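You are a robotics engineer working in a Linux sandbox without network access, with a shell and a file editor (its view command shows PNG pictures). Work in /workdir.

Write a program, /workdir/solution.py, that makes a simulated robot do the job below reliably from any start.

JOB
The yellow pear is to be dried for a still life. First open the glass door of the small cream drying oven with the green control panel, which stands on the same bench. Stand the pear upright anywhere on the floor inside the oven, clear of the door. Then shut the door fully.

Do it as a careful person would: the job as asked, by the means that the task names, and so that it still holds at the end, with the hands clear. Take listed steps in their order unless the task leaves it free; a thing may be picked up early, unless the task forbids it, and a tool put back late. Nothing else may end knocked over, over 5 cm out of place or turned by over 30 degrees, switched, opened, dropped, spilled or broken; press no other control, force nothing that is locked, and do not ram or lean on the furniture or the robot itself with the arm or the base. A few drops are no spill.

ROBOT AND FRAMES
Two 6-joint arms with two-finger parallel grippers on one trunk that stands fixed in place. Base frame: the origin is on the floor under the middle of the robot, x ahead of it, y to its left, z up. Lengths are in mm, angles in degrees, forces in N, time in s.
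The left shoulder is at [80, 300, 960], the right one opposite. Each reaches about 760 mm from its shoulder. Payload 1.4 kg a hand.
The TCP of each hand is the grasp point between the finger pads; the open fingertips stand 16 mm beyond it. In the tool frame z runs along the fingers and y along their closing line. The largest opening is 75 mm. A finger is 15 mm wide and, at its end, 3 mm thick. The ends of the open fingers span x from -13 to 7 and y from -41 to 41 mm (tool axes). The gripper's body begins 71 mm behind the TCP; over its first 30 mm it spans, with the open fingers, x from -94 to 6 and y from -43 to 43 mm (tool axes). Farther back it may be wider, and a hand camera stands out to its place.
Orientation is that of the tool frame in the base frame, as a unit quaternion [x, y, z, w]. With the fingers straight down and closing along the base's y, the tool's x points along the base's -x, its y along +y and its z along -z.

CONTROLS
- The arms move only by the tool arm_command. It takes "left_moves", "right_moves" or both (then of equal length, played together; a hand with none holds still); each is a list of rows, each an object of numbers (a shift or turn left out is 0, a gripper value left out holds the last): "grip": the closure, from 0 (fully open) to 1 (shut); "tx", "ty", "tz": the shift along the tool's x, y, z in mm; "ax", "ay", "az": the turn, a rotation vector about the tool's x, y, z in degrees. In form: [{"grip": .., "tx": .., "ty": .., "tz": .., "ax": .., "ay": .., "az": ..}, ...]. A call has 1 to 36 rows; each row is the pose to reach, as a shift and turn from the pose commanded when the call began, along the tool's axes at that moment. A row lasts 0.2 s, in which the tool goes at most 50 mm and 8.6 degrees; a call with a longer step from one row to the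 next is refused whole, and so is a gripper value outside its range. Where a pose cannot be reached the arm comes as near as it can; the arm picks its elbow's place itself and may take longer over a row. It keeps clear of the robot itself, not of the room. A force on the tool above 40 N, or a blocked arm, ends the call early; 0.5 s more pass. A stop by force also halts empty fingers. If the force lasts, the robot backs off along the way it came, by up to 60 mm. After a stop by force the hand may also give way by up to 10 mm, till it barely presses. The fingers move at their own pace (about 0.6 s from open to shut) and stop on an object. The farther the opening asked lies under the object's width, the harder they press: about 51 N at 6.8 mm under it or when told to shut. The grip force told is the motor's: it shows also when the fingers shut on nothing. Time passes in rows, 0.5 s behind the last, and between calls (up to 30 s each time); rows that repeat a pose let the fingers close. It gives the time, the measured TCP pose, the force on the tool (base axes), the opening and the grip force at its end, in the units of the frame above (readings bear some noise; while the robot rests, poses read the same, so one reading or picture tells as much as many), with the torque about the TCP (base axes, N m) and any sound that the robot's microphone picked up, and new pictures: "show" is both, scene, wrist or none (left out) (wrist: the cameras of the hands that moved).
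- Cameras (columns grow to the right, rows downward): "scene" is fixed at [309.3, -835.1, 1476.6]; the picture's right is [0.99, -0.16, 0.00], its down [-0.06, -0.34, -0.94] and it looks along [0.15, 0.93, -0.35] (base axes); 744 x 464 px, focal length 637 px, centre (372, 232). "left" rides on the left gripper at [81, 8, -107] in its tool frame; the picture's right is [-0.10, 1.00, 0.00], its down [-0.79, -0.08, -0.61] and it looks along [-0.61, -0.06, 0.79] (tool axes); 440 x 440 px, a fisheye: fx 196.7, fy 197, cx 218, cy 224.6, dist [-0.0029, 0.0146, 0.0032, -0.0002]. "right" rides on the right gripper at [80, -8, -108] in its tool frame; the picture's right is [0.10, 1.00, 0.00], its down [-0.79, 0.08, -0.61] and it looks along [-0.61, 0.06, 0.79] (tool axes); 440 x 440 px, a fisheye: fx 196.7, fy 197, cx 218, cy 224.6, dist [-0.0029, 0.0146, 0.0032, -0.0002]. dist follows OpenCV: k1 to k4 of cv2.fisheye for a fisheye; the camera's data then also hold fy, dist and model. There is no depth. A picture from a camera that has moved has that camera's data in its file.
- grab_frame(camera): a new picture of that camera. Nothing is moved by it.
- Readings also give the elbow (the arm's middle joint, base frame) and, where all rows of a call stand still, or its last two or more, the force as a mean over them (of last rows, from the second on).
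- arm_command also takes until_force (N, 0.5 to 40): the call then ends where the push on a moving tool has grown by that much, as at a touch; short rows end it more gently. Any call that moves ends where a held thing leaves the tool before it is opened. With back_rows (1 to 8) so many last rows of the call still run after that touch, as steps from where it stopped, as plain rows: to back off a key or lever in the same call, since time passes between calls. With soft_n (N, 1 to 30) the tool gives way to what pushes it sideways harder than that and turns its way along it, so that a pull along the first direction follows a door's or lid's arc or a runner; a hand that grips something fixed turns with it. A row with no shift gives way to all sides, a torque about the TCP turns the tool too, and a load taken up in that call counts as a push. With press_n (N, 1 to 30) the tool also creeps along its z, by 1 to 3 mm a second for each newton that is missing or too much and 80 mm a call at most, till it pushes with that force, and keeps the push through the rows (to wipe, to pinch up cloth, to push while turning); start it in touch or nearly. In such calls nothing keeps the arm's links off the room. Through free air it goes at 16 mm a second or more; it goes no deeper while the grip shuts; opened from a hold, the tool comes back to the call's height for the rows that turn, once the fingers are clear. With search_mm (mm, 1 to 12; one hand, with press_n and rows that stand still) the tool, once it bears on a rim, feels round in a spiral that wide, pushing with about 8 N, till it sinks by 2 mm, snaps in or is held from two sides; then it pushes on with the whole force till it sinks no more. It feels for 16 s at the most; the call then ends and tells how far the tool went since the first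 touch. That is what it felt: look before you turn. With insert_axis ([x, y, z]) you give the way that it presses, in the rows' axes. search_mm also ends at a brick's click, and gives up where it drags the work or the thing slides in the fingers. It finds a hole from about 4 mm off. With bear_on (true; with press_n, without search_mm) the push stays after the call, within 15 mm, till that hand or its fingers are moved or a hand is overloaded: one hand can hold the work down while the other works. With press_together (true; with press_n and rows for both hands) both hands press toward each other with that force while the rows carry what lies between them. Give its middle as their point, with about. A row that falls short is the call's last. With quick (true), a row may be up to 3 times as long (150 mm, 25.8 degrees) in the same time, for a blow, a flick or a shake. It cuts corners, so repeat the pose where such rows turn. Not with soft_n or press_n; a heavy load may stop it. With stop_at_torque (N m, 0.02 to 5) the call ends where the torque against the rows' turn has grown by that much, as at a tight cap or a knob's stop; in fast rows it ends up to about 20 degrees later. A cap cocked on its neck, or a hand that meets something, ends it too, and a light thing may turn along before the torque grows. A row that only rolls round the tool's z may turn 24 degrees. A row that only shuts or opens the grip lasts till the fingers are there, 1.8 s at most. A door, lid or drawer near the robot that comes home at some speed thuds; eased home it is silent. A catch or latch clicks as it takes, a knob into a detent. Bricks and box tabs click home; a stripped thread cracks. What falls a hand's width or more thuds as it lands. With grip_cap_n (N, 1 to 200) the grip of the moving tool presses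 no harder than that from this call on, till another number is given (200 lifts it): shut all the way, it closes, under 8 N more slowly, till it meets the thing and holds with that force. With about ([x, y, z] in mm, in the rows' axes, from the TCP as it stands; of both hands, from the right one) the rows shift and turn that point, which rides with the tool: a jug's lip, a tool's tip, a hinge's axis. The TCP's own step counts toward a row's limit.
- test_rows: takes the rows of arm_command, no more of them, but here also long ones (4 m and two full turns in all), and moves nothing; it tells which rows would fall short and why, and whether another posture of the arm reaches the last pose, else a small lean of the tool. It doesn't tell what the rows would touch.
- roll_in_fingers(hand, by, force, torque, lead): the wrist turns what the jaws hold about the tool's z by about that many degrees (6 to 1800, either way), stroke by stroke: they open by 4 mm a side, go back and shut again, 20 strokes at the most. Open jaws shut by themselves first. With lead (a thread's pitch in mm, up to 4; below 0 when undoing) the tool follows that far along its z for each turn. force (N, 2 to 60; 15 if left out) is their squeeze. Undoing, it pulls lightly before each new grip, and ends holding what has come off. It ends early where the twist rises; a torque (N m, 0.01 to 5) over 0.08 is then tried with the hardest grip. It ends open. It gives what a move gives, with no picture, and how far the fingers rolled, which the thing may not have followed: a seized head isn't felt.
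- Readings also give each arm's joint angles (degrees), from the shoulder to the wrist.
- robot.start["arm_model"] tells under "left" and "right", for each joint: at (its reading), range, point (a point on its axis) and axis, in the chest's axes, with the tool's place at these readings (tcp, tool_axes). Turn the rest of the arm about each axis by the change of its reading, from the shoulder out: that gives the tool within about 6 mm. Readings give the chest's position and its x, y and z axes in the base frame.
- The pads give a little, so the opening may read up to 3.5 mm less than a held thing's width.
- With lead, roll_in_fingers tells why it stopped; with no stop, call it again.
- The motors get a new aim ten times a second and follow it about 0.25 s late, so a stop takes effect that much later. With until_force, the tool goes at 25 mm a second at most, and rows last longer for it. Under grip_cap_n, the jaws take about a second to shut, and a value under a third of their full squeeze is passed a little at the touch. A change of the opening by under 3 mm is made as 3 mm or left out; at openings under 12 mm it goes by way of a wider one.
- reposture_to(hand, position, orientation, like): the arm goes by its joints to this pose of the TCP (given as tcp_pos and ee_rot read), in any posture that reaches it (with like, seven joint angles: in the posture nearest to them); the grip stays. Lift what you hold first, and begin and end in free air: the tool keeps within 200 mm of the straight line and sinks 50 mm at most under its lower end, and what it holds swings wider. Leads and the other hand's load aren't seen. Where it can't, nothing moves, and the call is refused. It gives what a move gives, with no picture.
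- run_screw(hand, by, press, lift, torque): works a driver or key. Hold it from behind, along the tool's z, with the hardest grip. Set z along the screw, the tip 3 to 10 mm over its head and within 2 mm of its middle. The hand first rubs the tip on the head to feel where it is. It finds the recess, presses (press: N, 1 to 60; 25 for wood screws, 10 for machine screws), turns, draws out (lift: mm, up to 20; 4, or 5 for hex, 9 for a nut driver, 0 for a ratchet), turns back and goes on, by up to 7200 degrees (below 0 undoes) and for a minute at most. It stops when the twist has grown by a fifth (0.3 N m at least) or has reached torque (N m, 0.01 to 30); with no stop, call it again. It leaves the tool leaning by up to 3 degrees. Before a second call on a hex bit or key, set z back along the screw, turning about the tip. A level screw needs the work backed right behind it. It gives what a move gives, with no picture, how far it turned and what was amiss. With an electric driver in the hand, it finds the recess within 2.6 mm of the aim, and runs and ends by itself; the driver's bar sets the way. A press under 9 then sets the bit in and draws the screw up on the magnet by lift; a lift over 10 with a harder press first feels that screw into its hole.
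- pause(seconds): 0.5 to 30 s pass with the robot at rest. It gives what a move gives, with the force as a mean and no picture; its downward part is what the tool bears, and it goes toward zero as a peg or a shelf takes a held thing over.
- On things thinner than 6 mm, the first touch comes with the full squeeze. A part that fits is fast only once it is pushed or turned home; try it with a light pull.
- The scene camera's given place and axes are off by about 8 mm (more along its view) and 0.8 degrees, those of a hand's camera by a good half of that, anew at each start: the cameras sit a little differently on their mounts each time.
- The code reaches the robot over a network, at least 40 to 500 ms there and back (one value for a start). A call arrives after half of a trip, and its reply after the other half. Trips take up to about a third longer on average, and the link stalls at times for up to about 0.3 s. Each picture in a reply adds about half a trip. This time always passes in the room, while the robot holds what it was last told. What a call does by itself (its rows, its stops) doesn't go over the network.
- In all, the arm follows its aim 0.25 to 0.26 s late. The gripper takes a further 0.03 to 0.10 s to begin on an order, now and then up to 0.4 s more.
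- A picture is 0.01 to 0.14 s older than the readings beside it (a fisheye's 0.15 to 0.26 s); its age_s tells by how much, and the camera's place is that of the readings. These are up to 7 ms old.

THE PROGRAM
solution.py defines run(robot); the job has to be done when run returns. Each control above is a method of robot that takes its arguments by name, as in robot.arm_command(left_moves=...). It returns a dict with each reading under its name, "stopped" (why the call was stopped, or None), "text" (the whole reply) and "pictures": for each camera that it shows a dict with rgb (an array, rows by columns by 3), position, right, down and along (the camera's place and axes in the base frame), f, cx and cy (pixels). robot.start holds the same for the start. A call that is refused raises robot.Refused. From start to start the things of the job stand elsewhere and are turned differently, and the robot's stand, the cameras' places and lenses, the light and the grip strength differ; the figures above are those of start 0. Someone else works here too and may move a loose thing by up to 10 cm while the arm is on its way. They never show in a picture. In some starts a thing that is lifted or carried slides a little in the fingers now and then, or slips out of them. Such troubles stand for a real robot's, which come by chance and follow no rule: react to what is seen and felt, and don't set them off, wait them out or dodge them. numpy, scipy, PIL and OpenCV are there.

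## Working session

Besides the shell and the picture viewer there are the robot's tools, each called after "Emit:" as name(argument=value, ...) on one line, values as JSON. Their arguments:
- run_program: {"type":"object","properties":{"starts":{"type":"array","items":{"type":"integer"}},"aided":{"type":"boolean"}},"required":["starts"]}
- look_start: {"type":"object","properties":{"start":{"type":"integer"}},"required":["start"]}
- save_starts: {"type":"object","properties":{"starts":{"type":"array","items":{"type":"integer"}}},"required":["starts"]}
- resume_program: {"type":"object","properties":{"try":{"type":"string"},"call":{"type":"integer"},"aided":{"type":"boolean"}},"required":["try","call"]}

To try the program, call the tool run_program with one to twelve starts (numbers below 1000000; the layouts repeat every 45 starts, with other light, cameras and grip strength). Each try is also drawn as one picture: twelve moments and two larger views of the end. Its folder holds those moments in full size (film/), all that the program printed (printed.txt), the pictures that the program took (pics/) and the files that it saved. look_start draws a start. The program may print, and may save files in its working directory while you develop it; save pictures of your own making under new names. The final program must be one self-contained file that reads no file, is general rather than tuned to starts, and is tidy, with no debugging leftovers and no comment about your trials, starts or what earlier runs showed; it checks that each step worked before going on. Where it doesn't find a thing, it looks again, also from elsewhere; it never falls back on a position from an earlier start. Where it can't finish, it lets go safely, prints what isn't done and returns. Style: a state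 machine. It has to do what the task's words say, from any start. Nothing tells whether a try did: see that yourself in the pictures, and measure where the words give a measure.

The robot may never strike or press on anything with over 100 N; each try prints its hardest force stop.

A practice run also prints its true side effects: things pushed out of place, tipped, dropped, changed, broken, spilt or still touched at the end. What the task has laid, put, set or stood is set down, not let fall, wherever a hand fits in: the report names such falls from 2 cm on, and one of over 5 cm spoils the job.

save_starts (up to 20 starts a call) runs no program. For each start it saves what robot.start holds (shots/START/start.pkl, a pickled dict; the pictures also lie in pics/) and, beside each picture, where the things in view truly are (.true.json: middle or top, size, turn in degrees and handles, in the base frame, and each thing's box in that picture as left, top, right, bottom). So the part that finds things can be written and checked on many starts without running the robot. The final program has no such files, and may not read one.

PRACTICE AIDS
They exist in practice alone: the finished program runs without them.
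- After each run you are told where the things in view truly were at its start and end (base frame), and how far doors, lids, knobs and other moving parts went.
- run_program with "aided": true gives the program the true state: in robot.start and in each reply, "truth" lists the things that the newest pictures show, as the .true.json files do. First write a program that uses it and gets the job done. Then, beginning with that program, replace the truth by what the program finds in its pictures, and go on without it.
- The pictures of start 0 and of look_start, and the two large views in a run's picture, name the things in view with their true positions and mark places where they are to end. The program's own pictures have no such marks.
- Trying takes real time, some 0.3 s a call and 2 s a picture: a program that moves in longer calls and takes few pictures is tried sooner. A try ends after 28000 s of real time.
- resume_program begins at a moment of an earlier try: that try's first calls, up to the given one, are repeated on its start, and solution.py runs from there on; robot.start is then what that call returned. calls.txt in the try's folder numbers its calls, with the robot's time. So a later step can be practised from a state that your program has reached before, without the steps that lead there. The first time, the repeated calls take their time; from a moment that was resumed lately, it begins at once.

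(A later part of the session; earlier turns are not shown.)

```bash
cd /workdir; cat > dev/summ.py <<'E'
import pickle,json,numpy as np,cv2,glob
for s in range(45):
    st=pickle.load(open(f'shots/{s}/start.pkl','rb'))
    T={}
    for c in ['scene','left','right']:
        for t in json.load(open(f'shots/{s}/pics/000_{c}.true.json'))['things']: T.setdefault(t['name'],t)
    d=T.get('drying cabinet door');p=T.get('pear')
    sc=st['pictures']['scene']
    h=np.array(d['handles'][0]);pv=np.array(d['pivot']);c=np.array(d['centre'])
    v=c-pv
    a=np.arctan2(v[0],-v[1])-np.radians(2.095)
    R=np.array([[np.cos(a),-np.sin(a)],[np.sin(a),np.cos(a)]])
    pl=R.T@(np.array(p['centre'][:2])-pv[:2])
    print(s,'piv',d['pivot'][:2],'ang %.1f'%np.degrees(a),'| pear',p['centre'][:2],'local',pl.round(),'r %.0f'%np.linalg.norm(pl),'| cam',sc['position'].round(),sc['f'], st['left_tcp_pos'],st['right_tcp_pos'])
ims=[cv2.cvtColor(pickle.load(open(f'shots/{s}/start.pkl','rb'))['pictures']['scene']['rgb'],cv2.COLOR_RGB2BGR) for s in range(45)]
ims+=ims[:3]
for k in range(0,48,12):
    g=[cv2.putText(cv2.resize(i,(496,310),interpolation=cv2.INTER_AREA),str(k+j),(10,30),0,1,(0,0,255),2) for j,i in enumerate(ims[k:k+12])]
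    cv2.imwrite(f'dev/m{k}.png',np.vstack([np.hstack(g[i:i+3]) for i in (0,3,6,9)]))
E
python3 dev/summ.py
```

```text
0 piv [684.0, 278.0] ang 0.0 | pear [546.0, 50.0] local [-138. -228.] r 267 | cam [ 309. -835. 1477.] 637.4 [302.0, 301.9, 893.0] [306.2, -300.2, 884.2]
1 piv [684.0, -122.0] ang 0.0 | pear [516.0, -441.0] local [-168. -319.] r 361 | cam [-439. -893. 1351.] 637.4 [305.8, 300.1, 884.6] [302.8, -302.3, 884.2]
2 piv [684.0, 278.0] ang 0.0 | pear [471.0, -45.0] local [-213. -323.] r 387 | cam [ 288.  836. 1467.] 637.4 [302.9, 300.5, 888.0] [307.7, -299.3, 884.2]
3 piv [684.0, 278.0] ang 0.0 | pear [433.0, 5.0] local [-251. -273.] r 371 | cam [ 448.  876. 1450.] 637.4 [308.0, 302.5, 884.2] [306.8, -300.2, 884.5]
4 piv [684.0, -122.0] ang 0.0 | pear [444.0, -439.0] local [-240. -317.] r 398 | cam [ 322. 1112. 1543.] 637.4 [305.1, 300.4, 885.1] [306.9, -302.7, 884.7]
5 piv [684.0, 278.0] ang 0.0 | pear [440.0, 27.0] local [-244. -251.] r 350 | cam [ 456. 1277. 1311.] 637.4 [306.4, 300.0, 884.8] [305.8, -300.4, 884.4]
6 piv [834.0, 128.0] ang 0.0 | pear [675.0, -176.0] local [-159. -304.] r 343 | cam [    8. -1423.  1671.] 637.4 [396.1, 300.7, 885.0] [397.8, -301.7, 884.5]
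7 piv [684.0, 278.0] ang 0.0 | pear [529.0, -25.0] local [-155. -303.] r 340 | cam [ 298.  839. 1468.] 637.4 [305.8, 299.9, 884.7] [306.0, -300.2, 884.5]
8 piv [684.0, 278.0] ang 0.0 | pear [548.0, 21.0] local [-136. -257.] r 291 | cam [ 228. -827. 1444.] 526.8 [305.5, 299.8, 884.8] [307.2, -300.1, 884.6]
9 piv [684.0, 278.0] ang 0.0 | pear [493.0, 29.0] local [-191. -249.] r 314 | cam [ 490.  935. 1249.] 637.4 [306.7, 300.1, 885.0] [306.4, -300.2, 884.7]
10 piv [684.0, 278.0] ang 0.0 | pear [554.0, -10.0] local [-130. -288.] r 316 | cam [ 454. -921. 1312.] 637.4 [305.2, 299.8, 885.5] [307.5, -300.7, 884.5]
11 piv [684.0, 278.0] ang 0.0 | pear [605.0, -45.0] local [ -79. -323.] r 333 | cam [  -63. -1468.  1697.] 637.4 [306.8, 303.0, 885.0] [306.6, -300.8, 884.4]
12 piv [684.0, 278.0] ang 0.0 | pear [586.0, -56.0] local [ -98. -334.] r 348 | cam [ 114. 1165. 1484.] 637.4 [302.5, 302.8, 892.5] [308.6, -300.3, 884.9]
13 piv [684.0, 278.0] ang 0.0 | pear [537.0, 60.0] local [-147. -218.] r 263 | cam [ 345. -870. 1428.] 637.4 [305.3, 299.4, 885.2] [306.2, -300.6, 884.3]
14 piv [684.0, 278.0] ang 0.0 | pear [551.0, -114.0] local [-133. -392.] r 414 | cam [  175. -1182.  1486.] 637.4 [309.1, 301.1, 887.3] [306.7, -301.4, 884.6]
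15 piv [684.0, 278.0] ang 0.0 | pear [487.0, -52.0] local [-197. -330.] r 384 | cam [ 322.  852. 1452.] 637.4 [304.0, 302.3, 886.3] [306.5, -300.3, 884.2]
16 piv [684.0, 228.0] ang 0.0 | pear [481.0, -23.0] local [-203. -251.] r 323 | cam [ 657.  874. 1382.] 637.4 [305.1, 299.3, 884.8] [306.9, -299.7, 884.4]
17 piv [684.0, 228.0] ang 0.0 | pear [430.0, -63.0] local [-254. -291.] r 386 | cam [ 469. 1609. 1564.] 637.4 [305.5, 301.6, 885.1] [307.1, -300.3, 884.8]
18 piv [634.0, 628.0] ang 0.0 | pear [553.0, 302.0] local [ -81. -326.] r 336 | cam [ 209. 1152. 1427.] 637.4 [306.3, 299.1, 884.3] [304.2, -300.0, 884.0]
19 piv [684.0, 278.0] ang 0.0 | pear [471.0, -109.0] local [-213. -387.] r 442 | cam [ 351. -864. 1442.] 637.4 [308.0, 299.5, 884.5] [305.9, -299.1, 884.4]
20 piv [684.0, 478.0] ang 0.0 | pear [530.0, 143.0] local [-154. -335.] r 369 | cam [ 335. 1024. 1492.] 637.4 [304.2, 300.2, 888.1] [306.1, -300.9, 884.5]
21 piv [751.0, -358.0] ang -45.1 | pear [351.0, -505.0] local [-178. -387.] r 426 | cam [1573.  644. 1316.] 637.4 [397.2, 300.5, 884.8] [303.2, -300.1, 884.3]
22 piv [684.0, 278.0] ang 0.0 | pear [445.0, 64.0] local [-239. -214.] r 321 | cam [ 400. -883. 1415.] 637.4 [305.8, 299.9, 884.7] [304.7, -300.8, 884.5]
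23 piv [684.0, 278.0] ang 0.0 | pear [429.0, -93.0] local [-255. -371.] r 450 | cam [ 632. -926. 1283.] 637.4 [302.7, 299.8, 889.3] [306.6, -298.9, 884.5]
24 piv [684.0, 478.0] ang 0.0 | pear [465.0, 197.0] local [-219. -281.] r 356 | cam [ 672. 1086. 1390.] 637.4 [306.8, 301.8, 884.5] [306.2, -297.9, 884.5]
25 piv [684.0, 278.0] ang 0.0 | pear [594.0, -44.0] local [ -90. -322.] r 334 | cam [ 293.  873. 1371.] 637.4 [306.5, 300.1, 884.7] [306.0, -299.5, 884.2]
26 piv [684.0, 278.0] ang 0.0 | pear [511.0, -109.0] local [-173. -387.] r 424 | cam [  471. -1185.  1628.] 637.4 [308.7, 298.1, 885.5] [306.5, -300.5, 884.6]
27 piv [684.0, 278.0] ang 0.0 | pear [509.0, -56.0] local [-175. -334.] r 377 | cam [ 343.  902. 1311.] 637.4 [306.9, 298.9, 884.6] [306.2, -300.0, 884.3]
28 piv [684.0, 278.0] ang 0.0 | pear [475.0, -67.0] local [-209. -345.] r 403 | cam [ 268. 1209. 1485.] 637.4 [305.6, 300.2, 884.4] [306.9, -299.0, 883.9]
29 piv [684.0, 278.0] ang 0.0 | pear [542.0, -7.0] local [-142. -285.] r 318 | cam [  268. -1602.  1584.] 637.4 [305.5, 300.1, 884.8] [306.3, -298.0, 884.1]
30 piv [684.0, 278.0] ang 0.0 | pear [574.0, -43.0] local [-110. -321.] r 339 | cam [ 272. -870. 1367.] 637.4 [305.8, 297.7, 885.2] [308.2, -299.2, 885.0]
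31 piv [684.0, 278.0] ang 0.0 | pear [524.0, -61.0] local [-160. -339.] r 375 | cam [ 428. -930. 1248.] 637.4 [306.2, 299.9, 884.8] [306.6, -300.0, 884.3]
32 piv [684.0, 278.0] ang 0.0 | pear [462.0, -101.0] local [-222. -379.] r 439 | cam [ 644.  931. 1250.] 637.4 [305.9, 298.0, 885.1] [306.9, -298.3, 884.6]
33 piv [684.0, 278.0] ang 0.0 | pear [511.0, 60.0] local [-173. -218.] r 278 | cam [  241. -1185.  1526.] 637.4 [307.7, 300.7, 884.3] [307.8, -298.0, 884.4]
34 piv [684.0, 278.0] ang 0.0 | pear [433.0, -63.0] local [-251. -341.] r 423 | cam [ 540. -882. 1457.] 637.4 [305.8, 298.0, 884.5] [304.8, -300.5, 884.1]
35 piv [684.0, 278.0] ang 0.0 | pear [474.0, -80.0] local [-210. -358.] r 415 | cam [ 316. -847. 1466.] 637.4 [306.6, 299.9, 884.7] [305.7, -300.4, 884.2]
36 piv [684.0, 278.0] ang 0.0 | pear [521.0, -69.0] local [-163. -347.] r 383 | cam [   88. -1547.  1628.] 637.4 [307.1, 300.7, 885.4] [306.8, -298.4, 884.6]
37 piv [684.0, 278.0] ang 0.0 | pear [569.0, -79.0] local [-115. -357.] r 375 | cam [   17. -1075.  1605.] 637.4 [307.0, 297.9, 885.8] [307.7, -300.2, 884.6]
38 piv [684.0, 278.0] ang 0.0 | pear [504.0, 16.0] local [-180. -262.] r 318 | cam [  364. -1259.  1353.] 637.4 [305.7, 299.5, 884.5] [306.7, -298.1, 884.0]
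39 piv [684.0, 278.0] ang 0.0 | pear [527.0, -98.0] local [-157. -376.] r 407 | cam [ 271. -861. 1387.] 637.4 [306.2, 299.7, 884.6] [306.5, -297.5, 884.3]
40 piv [684.0, 278.0] ang 0.0 | pear [506.0, -53.0] local [-178. -331.] r 376 | cam [  442. -1182.  1624.] 637.4 [308.1, 299.2, 888.1] [306.3, -298.9, 884.4]
41 piv [684.0, 278.0] ang 0.0 | pear [455.0, 57.0] local [-229. -221.] r 318 | cam [ 548. -914. 1343.] 637.4 [305.7, 301.9, 886.0] [306.9, -299.8, 884.6]
42 piv [684.0, 278.0] ang 0.0 | pear [487.0, 2.0] local [-197. -276.] r 339 | cam [ 254. -825. 1460.] 637.4 [306.1, 302.4, 884.3] [306.2, -299.7, 884.4]
43 piv [684.0, 278.0] ang 0.0 | pear [500.0, -16.0] local [-184. -294.] r 347 | cam [ 233. -829. 1441.] 637.4 [309.0, 297.8, 886.4] [306.9, -299.1, 884.7]
44 piv [684.0, 278.0] ang 0.0 | pear [453.0, 26.0] local [-231. -252.] r 342 | cam [  409. -1189.  1594.] 637.4 [306.6, 300.5, 885.5] [306.4, -297.8, 884.3]
```

```bash
cd /workdir; ls; ls dev
```

```text
dev
pics
shots
start0
m0.png
m12.png
m18.png
m24.png
m36.png
m6.png
summ.py
```

View /workdir/dev/m12.png

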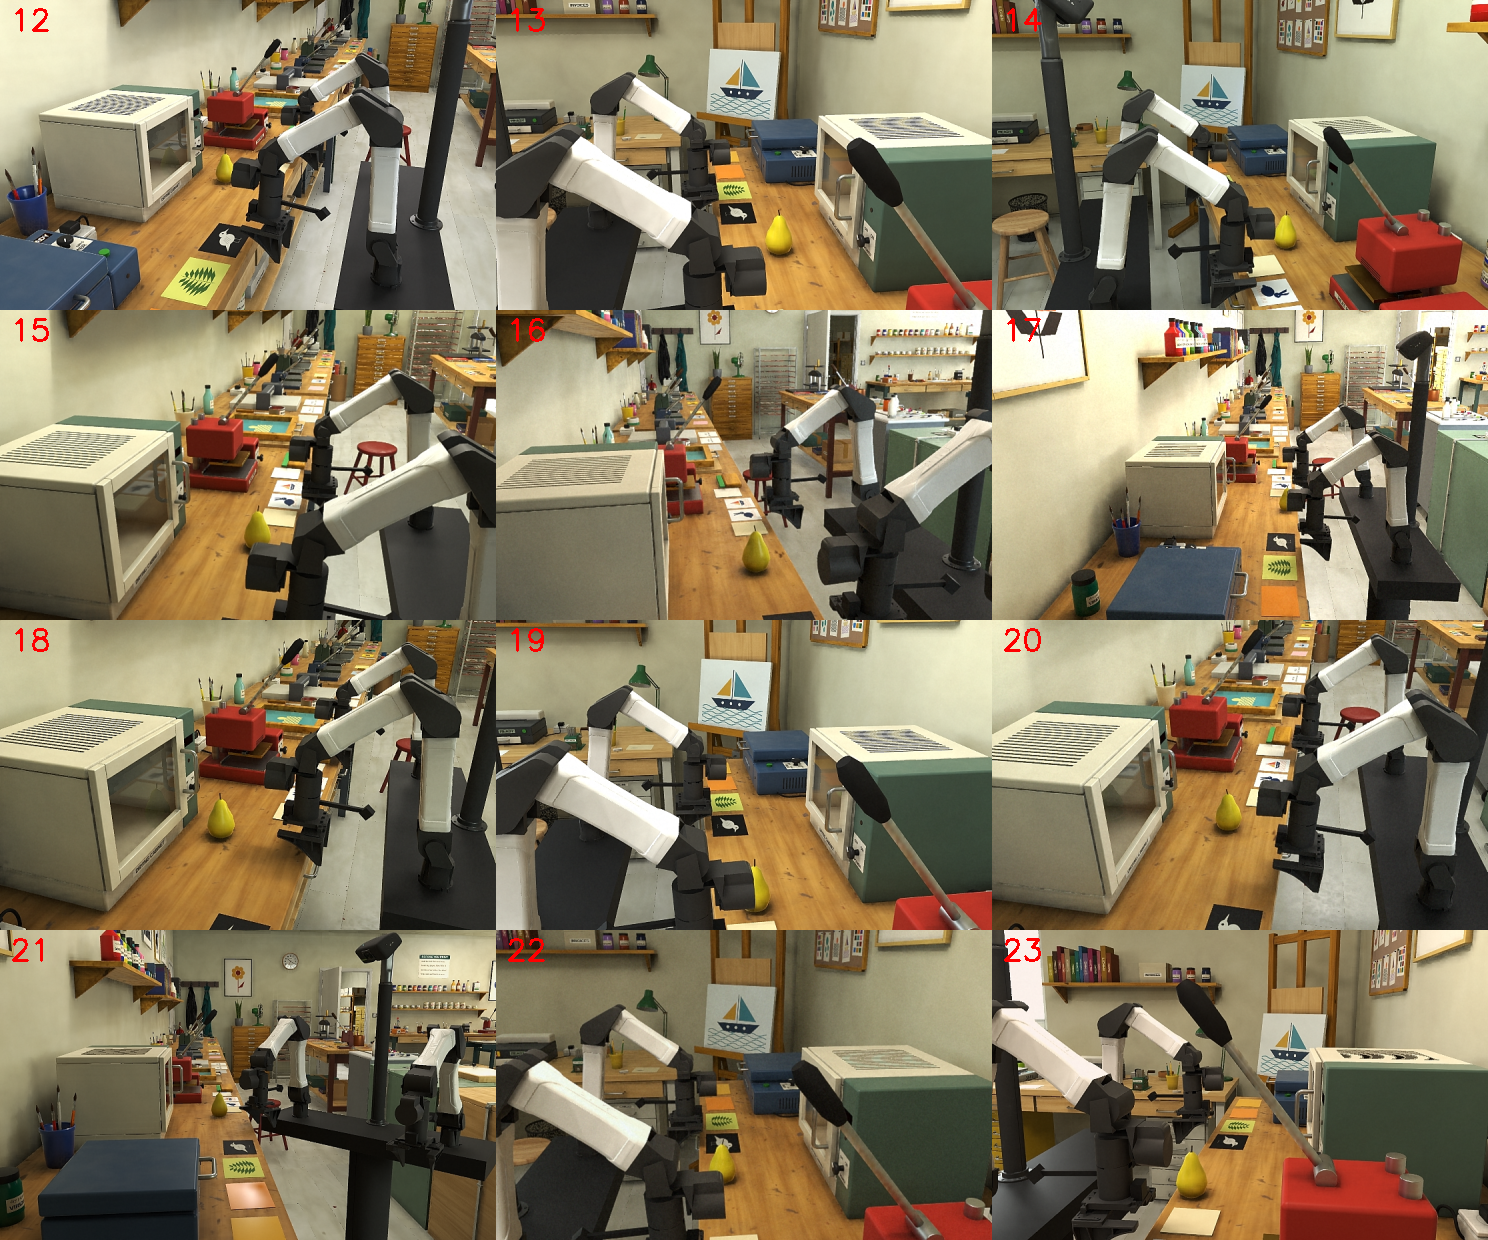

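```bash
cd /workdir; cat > dev/k0.py <<'E'
import pickle,numpy as np,cv2
from scipy.spatial.transform import Rotation as Ro
np.set_printoptions(precision=2,suppress=True,linewidth=150)
for s in (0,6,21):
  st=pickle.load(open(f'shots/{s}/start.pkl','rb'))
  for h in ('left','right'):
    m=st['arm_model'][h]
    P=np.array(m['point']);A=np.array(m['axis']);t=np.array(m['tcp']);R=np.array(m['tool_axes']).T
    q=np.array(m['at']);q0=np.array([0,0,0,0,0,90,0.])
    for i in range(7):
        if i==2: continue
        r=Ro.from_rotvec(A[i]*np.radians(q0[i]-q[i])).as_matrix()
        P[i+1:]=(P[i+1:]-P[i])@r.T+P[i];A[i+1:]=A[i+1:]@r.T;t=r@(t-P[i])+P[i];R=r@R
    print(s,h,q);print(P.tolist().__repr__()[:0],P.round(1).tolist(),A.round(2).tolist(),t,R.round(3).tolist())
L=lambda s:cv2.cvtColor(pickle.load(open(f'shots/{s}/start.pkl','rb'))['pictures']['scene']['rgb'],cv2.COLOR_RGB2BGR)
a=cv2.resize(L(1)[130:370,430:730],None,fx=2.6,fy=2.6,interpolation=cv2.INTER_CUBIC)
b=cv2.resize(L(18)[110:440,0:380],None,fx=624/330,fy=624/330,interpolation=cv2.INTER_CUBIC)
cv2.imwrite('dev/v.png',np.hstack([a,b]))
E
python3 dev/k0.py
```

```text
0 left [ -0.1    7.12   0.   117.37  56.12  90.36  -0.37]
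 [[60.0, 300.0, -40.9], [80.0, 300.0, 0.0], [80.0, 300.0, 0.0], [80.0, 300.0, 264.0], [20.0, 300.0, 509.0], [-19.5, 300.0, 583.0], [19.9, 300.0, 618.3]] [[0.0, 0.0, -1.0], [-0.0, 1.0, 0.0], [0.0, 0.0, 0.0], [-0.0, 1.0, 0.0], [-0.0, 1.0, -0.0], [-1.0, -0.0, 0.0], [-0.0, -0.0, -1.0]] [ 63.94 300.04 749.32] [[1.0, -0.0, 0.0], [0.0, 1.0, 0.0], [-0.0, -0.0, 1.0]]
0 right [ -0.27   7.96   0.   118.32  53.54  89.59  -0.22]
 [[60.0, -300.0, -40.9], [80.0, -300.0, 0.0], [80.0, -300.0, 0.0], [80.0, -299.9, 264.0], [20.1, -300.0, 509.1], [-19.4, -300.0, 583.0], [20.1, -300.0, 618.4]] [[0.0, 0.0, 1.0], [0.0, 1.0, 0.0], [0.0, 0.0, 0.0], [0.0, 1.0, 0.0], [0.0, 1.0, -0.0], [1.0, -0.0, -0.0], [-0.0, -0.0, 1.0]] [  64.16 -300.04  749.37] [[1.0, 0.0, -0.0], [-0.0, 1.0, -0.0], [0.0, 0.0, 1.0]]
6 left [-0.28 26.78  0.   93.23 60.18 89.53 -0.36]
 [[60.0, 300.0, -40.9], [80.0, 300.0, 0.0], [80.0, 300.0, 0.0], [80.0, 299.9, 264.0], [20.1, 300.0, 509.0], [-19.5, 300.0, 583.1], [20.1, 300.1, 618.3]] [[0.0, 0.0, -1.0], [0.0, 1.0, 0.0], [0.0, 0.0, 0.0], [0.0, 1.0, 0.0], [0.0, 1.0, -0.0], [-1.0, 0.0, 0.0], [0.0, -0.0, -1.0]] [ 64.08 300.07 749.34] [[1.0, 0.0, -0.0], [-0.0, 1.0, 0.0], [0.0, -0.0, 1.0]]
6 right [-0.34 26.78  0.   93.29 59.75 89.87 -0.24]
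 [[60.0, -300.0, -40.9], [80.0, -300.0, 0.0], [80.0, -300.0, 0.0], [79.9, -300.0, 264.0], [19.9, -300.0, 509.0], [-19.7, -300.0, 583.0], [19.8, -300.0, 618.3]] [[0.0, 0.0, 1.0], [-0.0, 1.0, 0.0], [0.0, 0.0, 0.0], [-0.0, 1.0, 0.0], [-0.0, 1.0, 0.0], [1.0, 0.0, 0.0], [-0.0, 0.0, 1.0]] [  63.85 -300.    749.35] [[1.0, -0.0, -0.0], [0.0, 1.0, 0.0], [0.0, -0.0, 1.0]]
21 left [-0.26 26.68  0.   93.33 59.88 89.55 -0.31]
 [[60.0, 300.0, -40.9], [80.0, 300.0, 0.0], [80.0, 300.0, 0.0], [80.0, 300.0, 264.0], [20.0, 300.0, 509.0], [-19.5, 300.0, 583.0], [20.0, 300.0, 618.3]] [[0.0, 0.0, -1.0], [0.0, 1.0, 0.0], [0.0, 0.0, 0.0], [0.0, 1.0, -0.0], [0.0, 1.0, -0.0], [-1.0, 0.0, -0.0], [0.0, -0.0, -1.0]] [ 63.91 300.05 749.35] [[1.0, 0.0, -0.0], [-0.0, 1.0, 0.0], [0.0, -0.0, 1.0]]
21 right [ -0.25   8.     0.   118.43  54.11  89.57  -0.34]
 [[60.0, -300.0, -40.9], [80.0, -300.0, 0.0], [80.0, -300.0, 0.0], [80.0, -300.0, 264.0], [19.9, -300.0, 509.0], [-19.6, -300.0, 583.0], [19.9, -300.0, 618.3]] [[0.0, 0.0, 1.0], [-0.0, 1.0, 0.0], [0.0, 0.0, 0.0], [-0.0, 1.0, -0.0], [-0.0, 1.0, 0.0], [1.0, 0.0, 0.0], [-0.0, -0.0, 1.0]] [  63.95 -300.04  749.32] [[1.0, -0.0, -0.0], [0.0, 1.0, -0.0], [0.0, 0.0, 1.0]]
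```

View /workdir/dev/v.png

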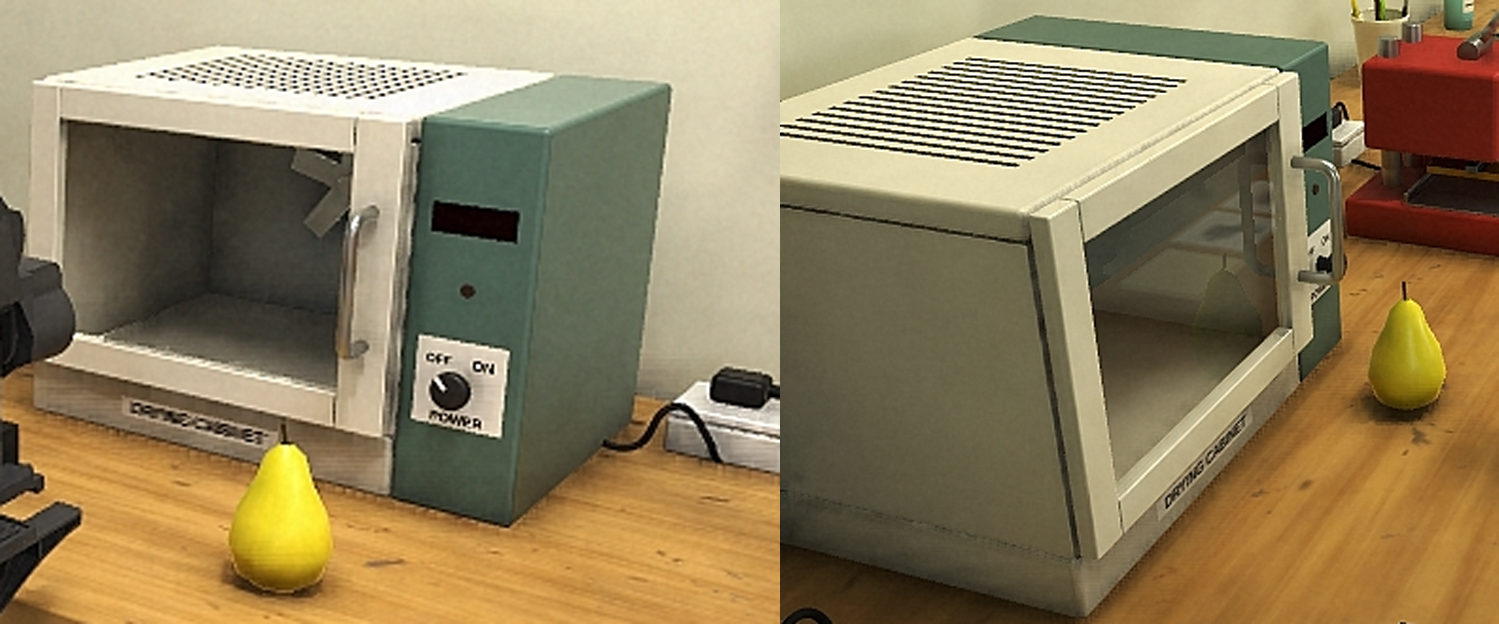

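```bash
cd /workdir; cat > dev/kin0.py <<'E'
import math, pickle, time
import numpy as np, cv2
from scipy.spatial.transform import Rotation
SIDE={'left':-1.0,'right':1.0}
def rot(axis,deg):
    c,s=math.cos(math.radians(deg)),math.sin(math.radians(deg))
    i,j={'x':(1,2),'y':(2,0),'z':(0,1)}[axis]
    R=np.eye(3);R[i,i]=R[j,j]=c;R[i,j]=-s;R[j,i]=s
    return R
def pose(R,p):
    T=np.eye(4);T[:3,:3]=R;T[:3,3]=p;return T
def aim(yaw,pitch,roll=0): return rot('z',yaw)@rot('y',90+pitch)@rot('z',roll)
def fk(hand,q):
    s=SIDE[hand]
    R=rot('z',s*q[0]);p=np.array([60,-300*s,960.])+R@[20,0,0]
    R=R@rot('y',q[1]);p=p+R@[0,0,264]
    R=R@rot('y',q[2]);p=p+R@[-60,0,245]
    R=R@rot('y',q[3]);p=p+R@[0,0,74]
    R=R@rot('x',s*(q[4]-90))@rot('z',s*q[5])
    return pose(R,p+R@[44,0,166.3])
def ik(hand,T):
    s=SIDE[hand];R=T[:3,:3]
    W=T[:3,3]-R@[44,0,166.3]-[60,-300*s,960.]
    psi=math.degrees(math.atan2(W[1],W[0]))
    L=rot('z',-psi)@R
    z=L[:,2]
    phi=math.degrees(math.atan2(z[0],z[2]))
    if phi<-60: phi+=360
    b=-math.degrees(math.asin(np.clip(z[1],-1,1)))
    M=rot('x',-b)@rot('y',-phi)@L
    c=math.degrees(math.atan2(M[1,0],M[0,0]))
    r=math.hypot(W[0],W[1])-20-74*math.sin(math.radians(phi));h=W[2]-74*math.cos(math.radians(phi))
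    d=math.hypot(r,h);l2=math.hypot(60,245)
    ce=(d*d-264**2-l2**2)/(2*264*l2)
    if abs(ce)>1: return None
    e=math.acos(ce)
    q2=math.degrees(math.atan2(r,h)-math.atan2(l2*math.sin(e),264+l2*math.cos(e)))
    q4=math.degrees(e+math.atan2(60,245))
    return np.array([s*psi,q2,q4,phi-q2-q4,90+s*b,s*c])
def meas(r,h): return pose(Rotation.from_quat(r[h+'_ee_rot']).as_matrix(),r[h+'_tcp_pos'])
def jq(r,h): return np.delete(np.array(r[h+'_joint angles']),2)
class Ex:
    def __init__(s,robot):
        s.robot=robot;s.r=robot.start;s.cmd={h:meas(s.r,h) for h in SIDE};s.log=[]
    def rows(s,h,Ts,grip=None):
        inv=np.linalg.inv(s.cmd[h]);out=[]
        for T in Ts:
            D=inv@T;v=Rotation.from_matrix(D[:3,:3]).as_rotvec(degrees=True)
            row=dict(zip(('tx','ty','tz','ax','ay','az'),map(float,(*D[:3,3],*v))))
            if grip is not None: row['grip']=grip
            out.append(row)
        return out
    def send(s,h,Ts,grip=None,show=None,tag='',**kw):
        for i in range(0,len(Ts),36):
            part=Ts[i:i+36];last=i+36>=len(Ts)
            k=dict(kw)
            if show and last:k['show']=show
            s.r=s.robot.arm_command(**{h+'_moves':s.rows(h,part,grip)},**k)
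            s.cmd[h]=part[-1]
            m=meas(s.r,h);D=Rotation.from_matrix(m[:3,:3]@part[-1][:3,:3].T).as_rotvec(degrees=True)
            print(tag,h,'t',s.r['clock'],'err',(m[:3,3]-part[-1][:3,3]).round(1),D.round(1),'q',jq(s.r,h),'F',s.r[h+'_ft_force'],'w',s.r[h+'_gripper_width'],s.r[h+'_gripper_force'],s.r['stopped'])
            s.log.append(dict(tag=tag,hand=h,cmd=part[-1],r=dict(s.r)))
            if s.r['stopped']:
                print(s.r['text']);s.cmd[h]=m;break
        return s.r
    def line(s,h,T,step=30,astep=6,start=None):
        A=s.cmd[h] if start is None else start;v=Rotation.from_matrix(T[:3,:3]@A[:3,:3].T).as_rotvec()
        n=max(1,math.ceil(np.linalg.norm(T[:3,3]-A[:3,3])/step),math.ceil(np.degrees(np.linalg.norm(v))/astep))
        return [pose(Rotation.from_rotvec(v*k/n).as_matrix()@A[:3,:3],A[:3,3]+(T[:3,3]-A[:3,3])*k/n) for k in range(1,n+1)]
    def go(s,h,p,yaw,pitch,roll=0,step=30,hold=1,**kw):
        T=pose(aim(yaw,pitch,roll),p)
        return s.send(h,s.line(h,T,step)+[T]*hold,**kw)
    def save(s,name='log.pkl'): pickle.dump(s.log,open(name,'wb'))
E
cat > dev/e1.py <<'E'
def run(robot):
    e=Ex(robot)
    e.go('left',(320,300,1100),0,80,tag='up')
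    e.go('left',(450,200,1120),-20,40,show='both',tag='v1')
    e.go('left',(500,150,1130),-25,20,show='wrist',tag='v2')
    e.go('left',(560,100,1080),-25,20,show='both',tag='v3')
    e.go('left',(600,0,1060),-20,10,show='both',tag='v4')
    e.go('left',(600,200,1060),-10,30,show='wrist',tag='v5')
    e.go('left',(450,300,1150),-10,60,show='wrist',tag='v6')
    e.go('right',(320,-300,1100),0,80,tag='up')
    e.go('right',(450,-150,1120),25,35,show='both',tag='r1')
    e.go('right',(560,-60,1100),25,20,show='wrist',tag='r2')
    e.go('right',(560,-60,1100),25,20,grip=1,hold=4,show='wrist',tag='r3')
    print(e.r['text'])
    e.save()
E
cat dev/kin0.py dev/e1.py > solution.py
python3 - <<'E'
import sys;sys.path.insert(0,'/workdir/dev')
from kin0 import *
np.set_printoptions(precision=1,suppress=True)
st=pickle.load(open('/workdir/shots/0/start.pkl','rb'))
for h in SIDE: print(fk(h,jq(st,h))[:3,3],st[h+'_tcp_pos'],ik(h,meas(st,h)),jq(st,h))
for h,p,y,t in [('left',(320,300,1100),0,80),('left',(450,200,1120),-20,40),('left',(500,150,1130),-25,20),('left',(560,100,1080),-25,20),('left',(600,0,1060),-20,10),('left',(600,200,1060),-10,30),('left',(450,300,1150),-10,60),('right',(450,-150,1120),25,35),('right',(560,-60,1100),25,20)]:
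    T=pose(aim(y,t),p);q=ik(h,T);print(q,abs(fk(h,q)-T).max())
E
```

```text
[302.  301.9 892.8] [302.0, 301.9, 893.0] [ -0.1   7.1 117.4  56.1  90.3  -0.5] [ -0.1   7.1 117.4  56.1  90.4  -0.4]
[ 306.6 -300.3  884.3] [306.2, -300.2, 884.2] [ -0.3   7.9 118.4  53.4  89.5  -0.2] [ -0.3   8.  118.3  53.5  89.6  -0.2]
[-0.   4.4 70.7 94.9 90.  -0. ] 2.2737367544323206e-13
[12.6 -2.2 86.3 46.1 84.3 -4.8] 2.2737367544323206e-13
[ 16.1  -3.3 100.1  13.3  81.7  -3.1] 2.2737367544323206e-13
[20.7 12.3 94.7  3.  85.9 -1.5] 4.263256414560601e-14
[ 32.1  27.9  86.8 -14.5 101.9   2.1] 2.2737367544323206e-13
[10.6 20.2 81.2 18.6 90.5  0.3] 2.2737367544323206e-13
[-1.3 26.  31.1 93.3 84.4 -9.8] 5.684341886080802e-14
[19.6 -3.4 90.9 37.6 85.6 -3.1] 2.2737367544323206e-13
[25.9 15.8 85.8  8.4 90.8  0.3] 1.1368683772161603e-13
```

Emit:
run_program(starts=[0], aided=true)

```text
start 0: the program ran to its end; ended at 24 s after 11 calls; force stops 0; side effects: none; picture: runs/004_start0/film.png
truly, at the start (base frame, mm): drying cabinet door middle [690.0, 114.0, 1050.0], turned to 0.0 degrees (shut 0.0, open 115.0); pear middle [546.0, 50.0, 928.0], turned 142.0 degrees; hare transfer film middle [451.0, -325.0, 880.0], turned -90.0 degrees; bird film negative middle [456.0, 285.0, 880.0], turned -91.0 degrees; cream coaster blank middle [456.0, -210.0, 882.0], turned -90.0 degrees; boat transfer film middle [451.0, -435.0, 880.0], turned -90.0 degrees; cyanotype sheet middle [461.0, 460.0, 880.0], turned -90.0 degrees; white coaster blank middle [478.0, -548.0, 882.0], turned 0.0 degrees; plate bench left drawer middle [609.0, -158.0, 760.0], slid to 0.0 (shut 0.0, open 360.0); orange polymer plate middle [461.0, 640.0, 881.0], turned -88.0 degrees; heat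 press die middle [656.0, -450.0, 964.0], slid to 0.0 (shut 0.0, open 24.0); heat press power switch middle [576.0, -588.0, 920.0], turned to 0.0 degrees (shut 0.0, open 90.0); screen squeegee middle [458.0, -670.0, 891.0], turned -90.0 degrees; plate bench far left drawer middle [609.0, 527.0, 760.0], slid to 0.0 (shut 0.0, open 360.0); exposure unit start button middle [626.0, 550.0, 975.0], slid to -0.0 (shut 0.0, open 4.0); heat press middle [689.0, -492.0, 990.0], turned -90.0 degrees
truly, at the end (base frame, mm): drying cabinet door middle [690.0, 114.0, 1050.0], turned to 0.0 degrees (shut 0.0, open 115.0); pear middle [546.0, 50.0, 928.0], turned 142.0 degrees; drying cabinet floor top [830.0, 120.0, 930.0], turned -90.0 degrees; drying cabinet power switch middle [685.0, -85.0, 980.0], turned to 0.0 degrees (shut 0.0, open 90.0); bird film negative middle [456.0, 285.0, 880.0], turned -91.0 degrees; cream coaster blank middle [456.0, -210.0, 882.0], turned -90.0 degrees; cyanotype sheet middle [461.0, 460.0, 880.0], turned -90.0 degrees; drying cabinet middle [850.0, 75.0, 1025.0], turned -90.0 degrees; plate bench left drawer middle [609.0, -158.0, 760.0], slid to 0.0 (shut 0.0, open 360.0); hare transfer film middle [451.0, -325.0, 880.0], turned -90.0 degrees; exposure unit start button middle [626.0, 550.0, 975.0], slid to -0.0 (shut 0.0, open 4.0); exposure unit timer dial middle [721.0, 550.0, 985.0], turned to 0.0 degrees (shut 0.0, open 270.0); heat press lever middle [593.0, -450.0, 1194.0], turned to -0.0 degrees (shut 0.0, open 42.0); exposure unit cord middle [756.0, 423.0, 896.0]; heat press die middle [656.0, -450.0, 964.0], slid to 0.0 (shut 0.0, open 24.0); orange polymer plate middle [461.0, 640.0, 881.0], turned -88.0 degrees
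truly, parts that move: drying cabinet door turns from 0 (shut) to 115 (open) degrees: 0 at the start, 0 to 0 on the way, 0 at the end; plate bench left drawer slides from 0 (shut) to 360 (open) mm: 0 at the start, 0 to 0 on the way, 0 at the end; heat press die slides from 0 (shut) to 24 (open) mm: 0 at the start, 0 to 0 on the way, 0 at the end; heat press power switch turns from 0 (shut) to 90 (open) degrees: 0 at the start, 0 to 0 on the way, 0 at the end; plate bench far left drawer slides from 0 (shut) to 360 (open) mm: 0 at the start, 0 to 0 on the way, 0 at the end; exposure unit start button slides from 0 (shut) to 4 (open) mm: -0 at the start, -0 to -0 on the way, -0 at the end; drying cabinet power switch turns from 0 (shut) to 90 (open) degrees: 0 at the start, 0 to 0 on the way, 0 at the end; drying cabinet fan turns from 0 (shut) to 360 (open) degrees: -0 at the start, -0 to -0 on the way, -0 at the end
up left t 2.0 err [ -2.5   1.3 -33.2] [0.2 0.9 0. ] q [-0.1  1.3 82.3 87.3 90.2 -0.2] F [-2.7, -1.5, -1.9] w 75.0 0.0 None
v1 left t 4.5 err [ -1.6   2.1 -37.6] [0.2 1.7 0.8] q [12.4 -3.4 95.3 40.  84.6 -4.3] F [1.6, -0.6, 1.4] w 75.0 0.0 None
v2 left t 6.4 err [ -2.5   3.7 -34. ] [0.3 1.2 0.5] q [ 15.9  -3.9 107.5   7.8  81.9  -2.9] F [0.2, 0.7, 1.0] w 75.0 0.0 None
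v3 left t 8.2 err [ -6.8   4.3 -38.9] [ 0.4  2.  -0.1] q [ 20.3  12.4 101.8  -2.1  85.4  -1.3] F [-3.8, 3.7, -1.8] w 75.0 0.1 None
v4 left t 10.1 err [ -6.5   1.7 -38.3] [ 0.7  1.8 -0.3] q [ 32.1  28.9  92.5 -19.2 101.5   2.5] F [-4.3, 3.2, 0.1] w 75.0 0.0 None
v5 left t 12.6 err [ -3.6   0.9 -48.4] [0.2 2.  0.6] q [10.7 21.  89.7 11.3 91.   0.8] F [-0.9, 0.2, -2.2] w 75.0 0.0 None
v6 left t 15.0 err [ -3.4  -1.6 -33.3] [0.2 0.5 0.4] q [-0.8 16.3 55.3 79.3 85.  -9.2] F [-3.5, -0.7, -3.2] w 75.0 0.1 None
up right t 17.2 err [ -3.2   0.  -34.4] [0.1 1.3 0. ] q [-0.1  1.5 82.4 87.5 89.9  0. ] F [-3.7, -0.2, -4.2] w 75.0 0.1 None
r1 right t 19.9 err [ -0.5  -1.2 -36.4] [ 0.1  1.6 -0.3] q [19.3 -4.1 99.  31.7 85.3 -2.6] F [2.0, -0.4, 2.2] w 75.0 0.1 None
r2 right t 22.0 err [ -5.4  -3.3 -40.4] [-0.5  1.9 -0.1] q [25.7 15.6 93.8  2.6 90.5  0.6] F [-6.8, -3.8, -2.7] w 75.0 0.2 None
r3 right t 24.2 err [ -3.7  -2.4 -37.7] [ 0.   1.3 -0.1] q [25.7 15.6 93.6  1.9 90.4  0.8] F [-0.9, -1.3, -0.8] w 0.0 34.9 None
clock: 24.2
left_tcp_pos: [446.8, 298.7, 1116.8]
left_ee_rot: [0.081, 0.964, -0.02, 0.254]
left_ft_force: [-3.0, -1.2, -2.6]
left_mean force: [-3.1, -0.71, -2.57]
left_wrist_torque: [0.01, -0.03, 0.05]
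left_gripper_width: 75.0
left_gripper_force: 0.1
left_joint angles: [-0.9, 16.3, 0.0, 55.2, 79.3, 85.0, -9.2]
left_elbow: [153.9, 301.1, 1212.9]
right_tcp_pos: [556.3, -62.4, 1062.3]
right_ee_rot: [-0.175, 0.806, 0.126, 0.551]
right_ft_force: [-0.9, -1.3, -0.8]
right_mean force: [-1.71, -1.51, -0.38]
right_wrist_torque: [-0.04, -0.01, -0.01]
right_gripper_width: 0.0
right_gripper_force: 34.9
right_joint angles: [25.7, 15.6, 0.0, 93.6, 1.9, 90.4, 0.8]
right_elbow: [142.1, -261.0, 1213.9]
right joints allow a turn about the tool's z of: [110.0, -120.0]
chest position: [-0.1, -0.0, 960.0]
chest axes: [[1.0, 0.0, 0.0], [0.0, 1.0, 0.0], [0.0, 0.0, 1.0]]
```

```bash
cd /workdir; ls -R runs/004_start0 | head -60; cat runs/004_start0/calls.txt | cut -c1-200; cat > dev/mont.py <<'E'
import sys,cv2,numpy as np
def mont(ims,cols,out='/workdir/dev/v.png',labels=None):
    h=max(i.shape[0] for i in ims);w=max(i.shape[1] for i in ims)
    rows=-(-len(ims)//cols);M=np.zeros((rows*h,cols*w,3),np.uint8)
    for k,i in enumerate(ims):
        i=np.ascontiguousarray(i)
        if labels is not None: i=cv2.putText(i.copy(),str(labels[k]),(4,16),0,.5,(0,0,255),2)
        M[k//cols*h:k//cols*h+i.shape[0],k%cols*w:k%cols*w+i.shape[1]]=i
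    cv2.imwrite(out,M)
E
python3 - <<'E'
import sys;sys.path.insert(0,'/workdir/dev')
from kin0 import *
from mont import mont
import glob
L=pickle.load(open(glob.glob('/workdir/runs/004_start0/**/log.pkl',recursive=True)[0],'rb'))
ims=[];lb=[];seen={}
for l in L:
    for t in l['r'].get('truth',[]) or []:
        if 'drying' in t['name'] or 'lever' in t['name']: seen[t['name']]=t
    p=l['r'].get('pictures',{})
    if l['hand'] in p: ims.append(p[l['hand']]['rgb'][::-1,::-1,::-1]);lb.append(l['tag'])
mont(ims,3,labels=lb)
for t in seen.values(): print(t)
E
```

```text
runs/004_start0:
calls.txt
film
film.png
log.pkl
pics
printed.txt
solution.py

runs/004_start0/film:
00_0s.png
01_5s.png
02_5s.png
03_8s.png
04_8s.png
05_10s.png
06_10s.png
07_17s.png
08_17s.png
09_20s.png
10_20s.png
11_24s.png

runs/004_start0/pics:
000_left.json
000_left.png
000_right.json
000_right.png
000_scene.json
000_scene.png
002_left.json
002_left.png
002_scene.json
002_scene.png
003_left.json
003_left.png
004_left.json
004_left.png
004_scene.json
004_scene.png
005_left.json
005_left.png
005_scene.json
005_scene.png
006_left.json
006_left.png
007_left.json
007_left.png
010_right.json
010_right.png
010_scene.json
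010_scene.png
011_right.json
011_right.png
012_right.json
012_right.png
1 2.0 s arm_command
2 4.5 s arm_command
3 6.4 s arm_command
4 8.2 s arm_command
5 10.1 s arm_command
6 12.6 s arm_command
7 15.0 s arm_command
8 17.2 s arm_command
9 19.9 s arm_command
10 22.0 s arm_command
11 24.2 s arm_command
{'name': 'drying cabinet door', 'centre': [690.0, 114.0, 1050.0], 'handles': [[649.0, -18.0, 1050.0]], 'moves': 'turns', 'axis': [0.0, 0.0, -1.0], 'pivot': [684.0, 278.0, 880.0], 'now': 0.0, 'shut_open': [0.0, 115.0]}
{'name': 'drying cabinet power switch', 'centre': [685.0, -85.0, 980.0], 'handles': [[682.0, -85.0, 980.0]], 'moves': 'turns', 'axis': [1.0, 0.0, 0.0], 'pivot': [700.0, -85.0, 980.0], 'now': 0.0, 'shut_open': [0.0, 90.0]}
{'name': 'drying cabinet floor', 'top': [830.0, 120.0, 930.0], 'size': [270.0, 240.0], 'yaw': -90.0}
{'name': 'drying cabinet', 'centre': [850.0, 75.0, 1025.0], 'size': [410.0, 300.0, 290.0], 'yaw': -90.0, 'tilt': 0, 'foot_top_z': [880.0, 1170.0]}
{'name': 'drying cabinet fan', 'centre': [971.0, 120.0, 1060.0], 'moves': 'turns', 'axis': [1.0, 0.0, 0.0], 'pivot': [970.0, 120.0, 1060.0], 'now': -0.0, 'shut_open': [0.0, 360.0]}
{'name': 'heat press lever', 'centre': [593.0, -450.0, 1194.0], 'handles': [[534.0, -450.0, 1269.0]], 'moves': 'turns', 'axis': [0.0, -1.0, 0.0], 'pivot': [676.0, -450.0, 1088.0], 'now': -0.0, 'shut_open': [0.0, 42.0]}
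```

View /workdir/dev/v.png

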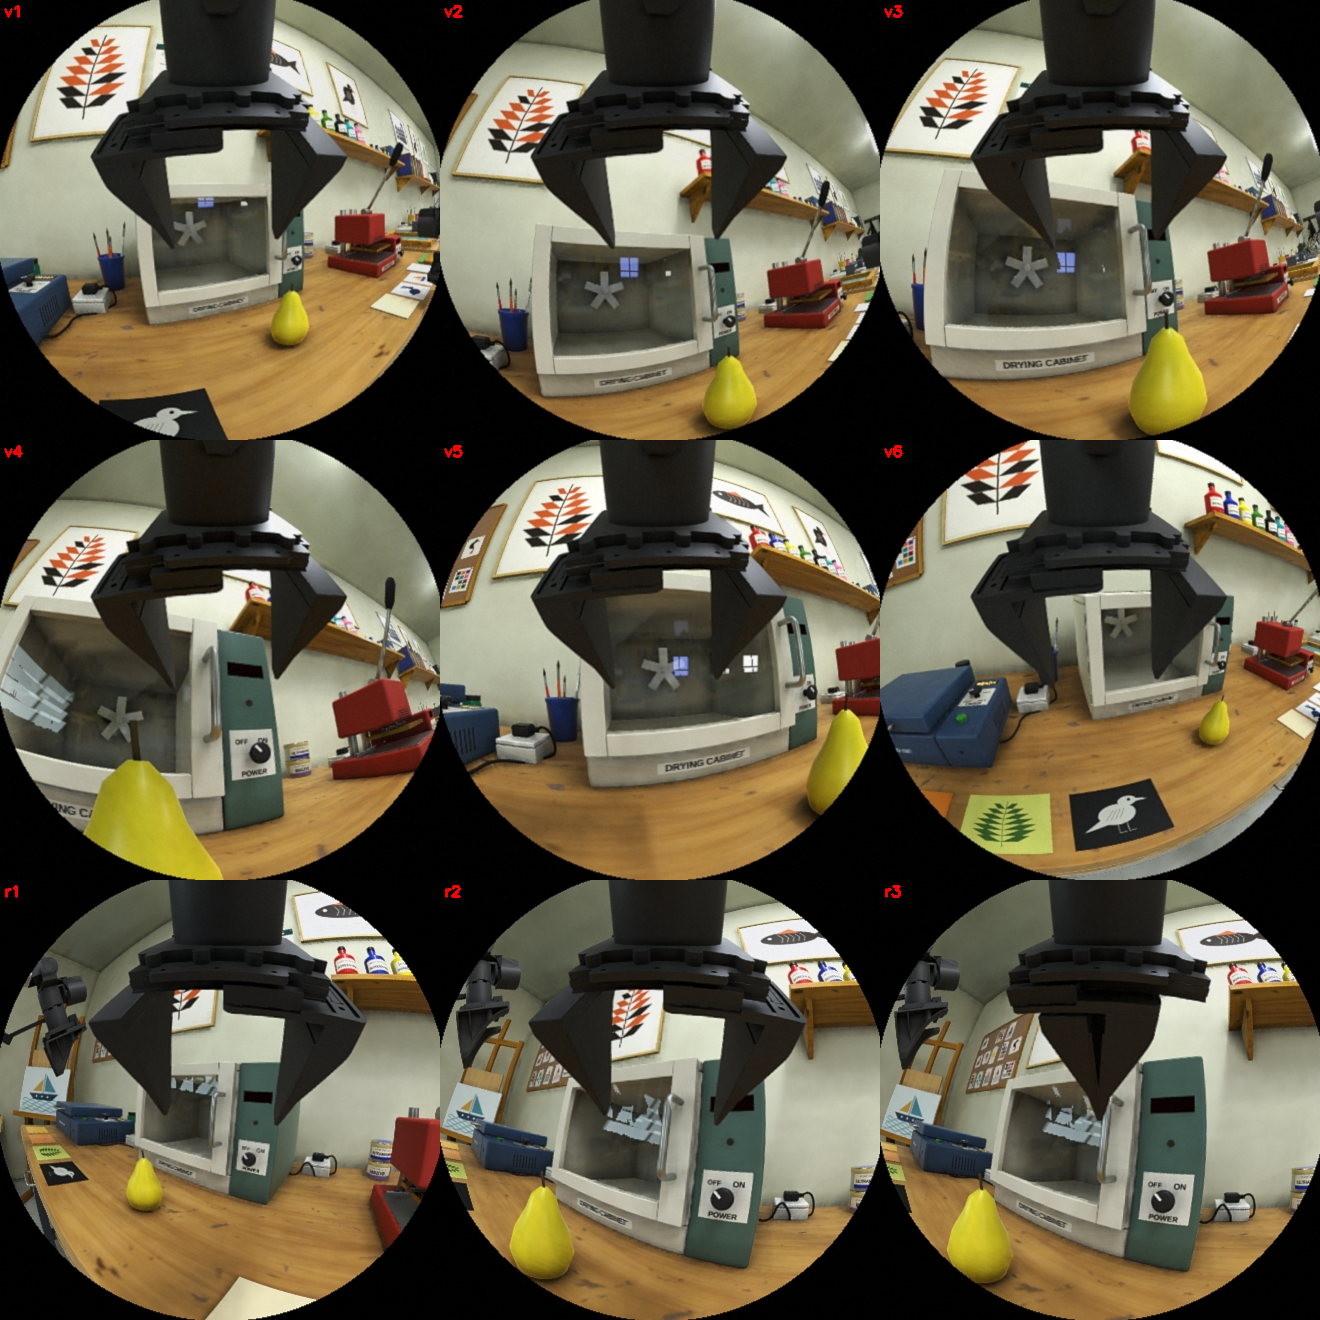

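```bash
cd /workdir; cat > dev/geo.py <<'E'
import sys;sys.path.insert(0,'/workdir/dev')
from kin0 import *
from mont import mont
np.set_printoptions(precision=2,suppress=True,linewidth=170)
def campose(p): 
    R=np.array([p['right'],p['down'],p['along']]).T
    u,_,v=np.linalg.svd(R);return pose(u@v,p['position'])
def proj(p,C,X):
    P=(np.asarray(X,float)-C[:3,3])@C[:3,:3]
    if p.get('model')!='fisheye': return P[...,:2]/P[...,2:]*p['f']+[p['cx'],p['cy']]
    r=np.hypot(P[...,0],P[...,1])+1e-9;t=np.arctan2(r,P[...,2]);k=p['dist']
    d=t*(1+t**2*(k[0]+t**2*(k[1]+t**2*(k[2]+t**2*k[3]))))/r
    return np.stack([P[...,0]*d*p['f']+p['cx'],P[...,1]*d*p['fy']+p['cy']],-1)
def rect(p,C,o,u,v,nu,nv):
    g=np.mgrid[0:nv,0:nu];X=np.array(o)+g[1][...,None]*np.array(u)+g[0][...,None]*np.array(v)
    m=proj(p,C,X).astype(np.float32)
    return cv2.remap(p['rgb'],m[...,0],m[...,1],cv2.INTER_CUBIC)[...,::-1].copy()
E
python3 - <<'E'
import sys;sys.path.insert(0,'/workdir/dev')
from geo import *
L=pickle.load(open('/workdir/runs/004_start0/log.pkl','rb'))
ims=[]
for l in L:
    if l['tag'] in('v3','r3'):
        p=l['r']['pictures'][l['hand']]
        im=p['rgb'][::-1,::-1,::-1]
        x0,y0=(30,150) if l['tag']=='v3' else (90,150)
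        im=cv2.resize(im[y0:y0+260,x0:x0+280],None,fx=3,fy=3,interpolation=cv2.INTER_CUBIC)
        ims.append(im)
mont(ims,2)
E
```

```text
(no output)
```

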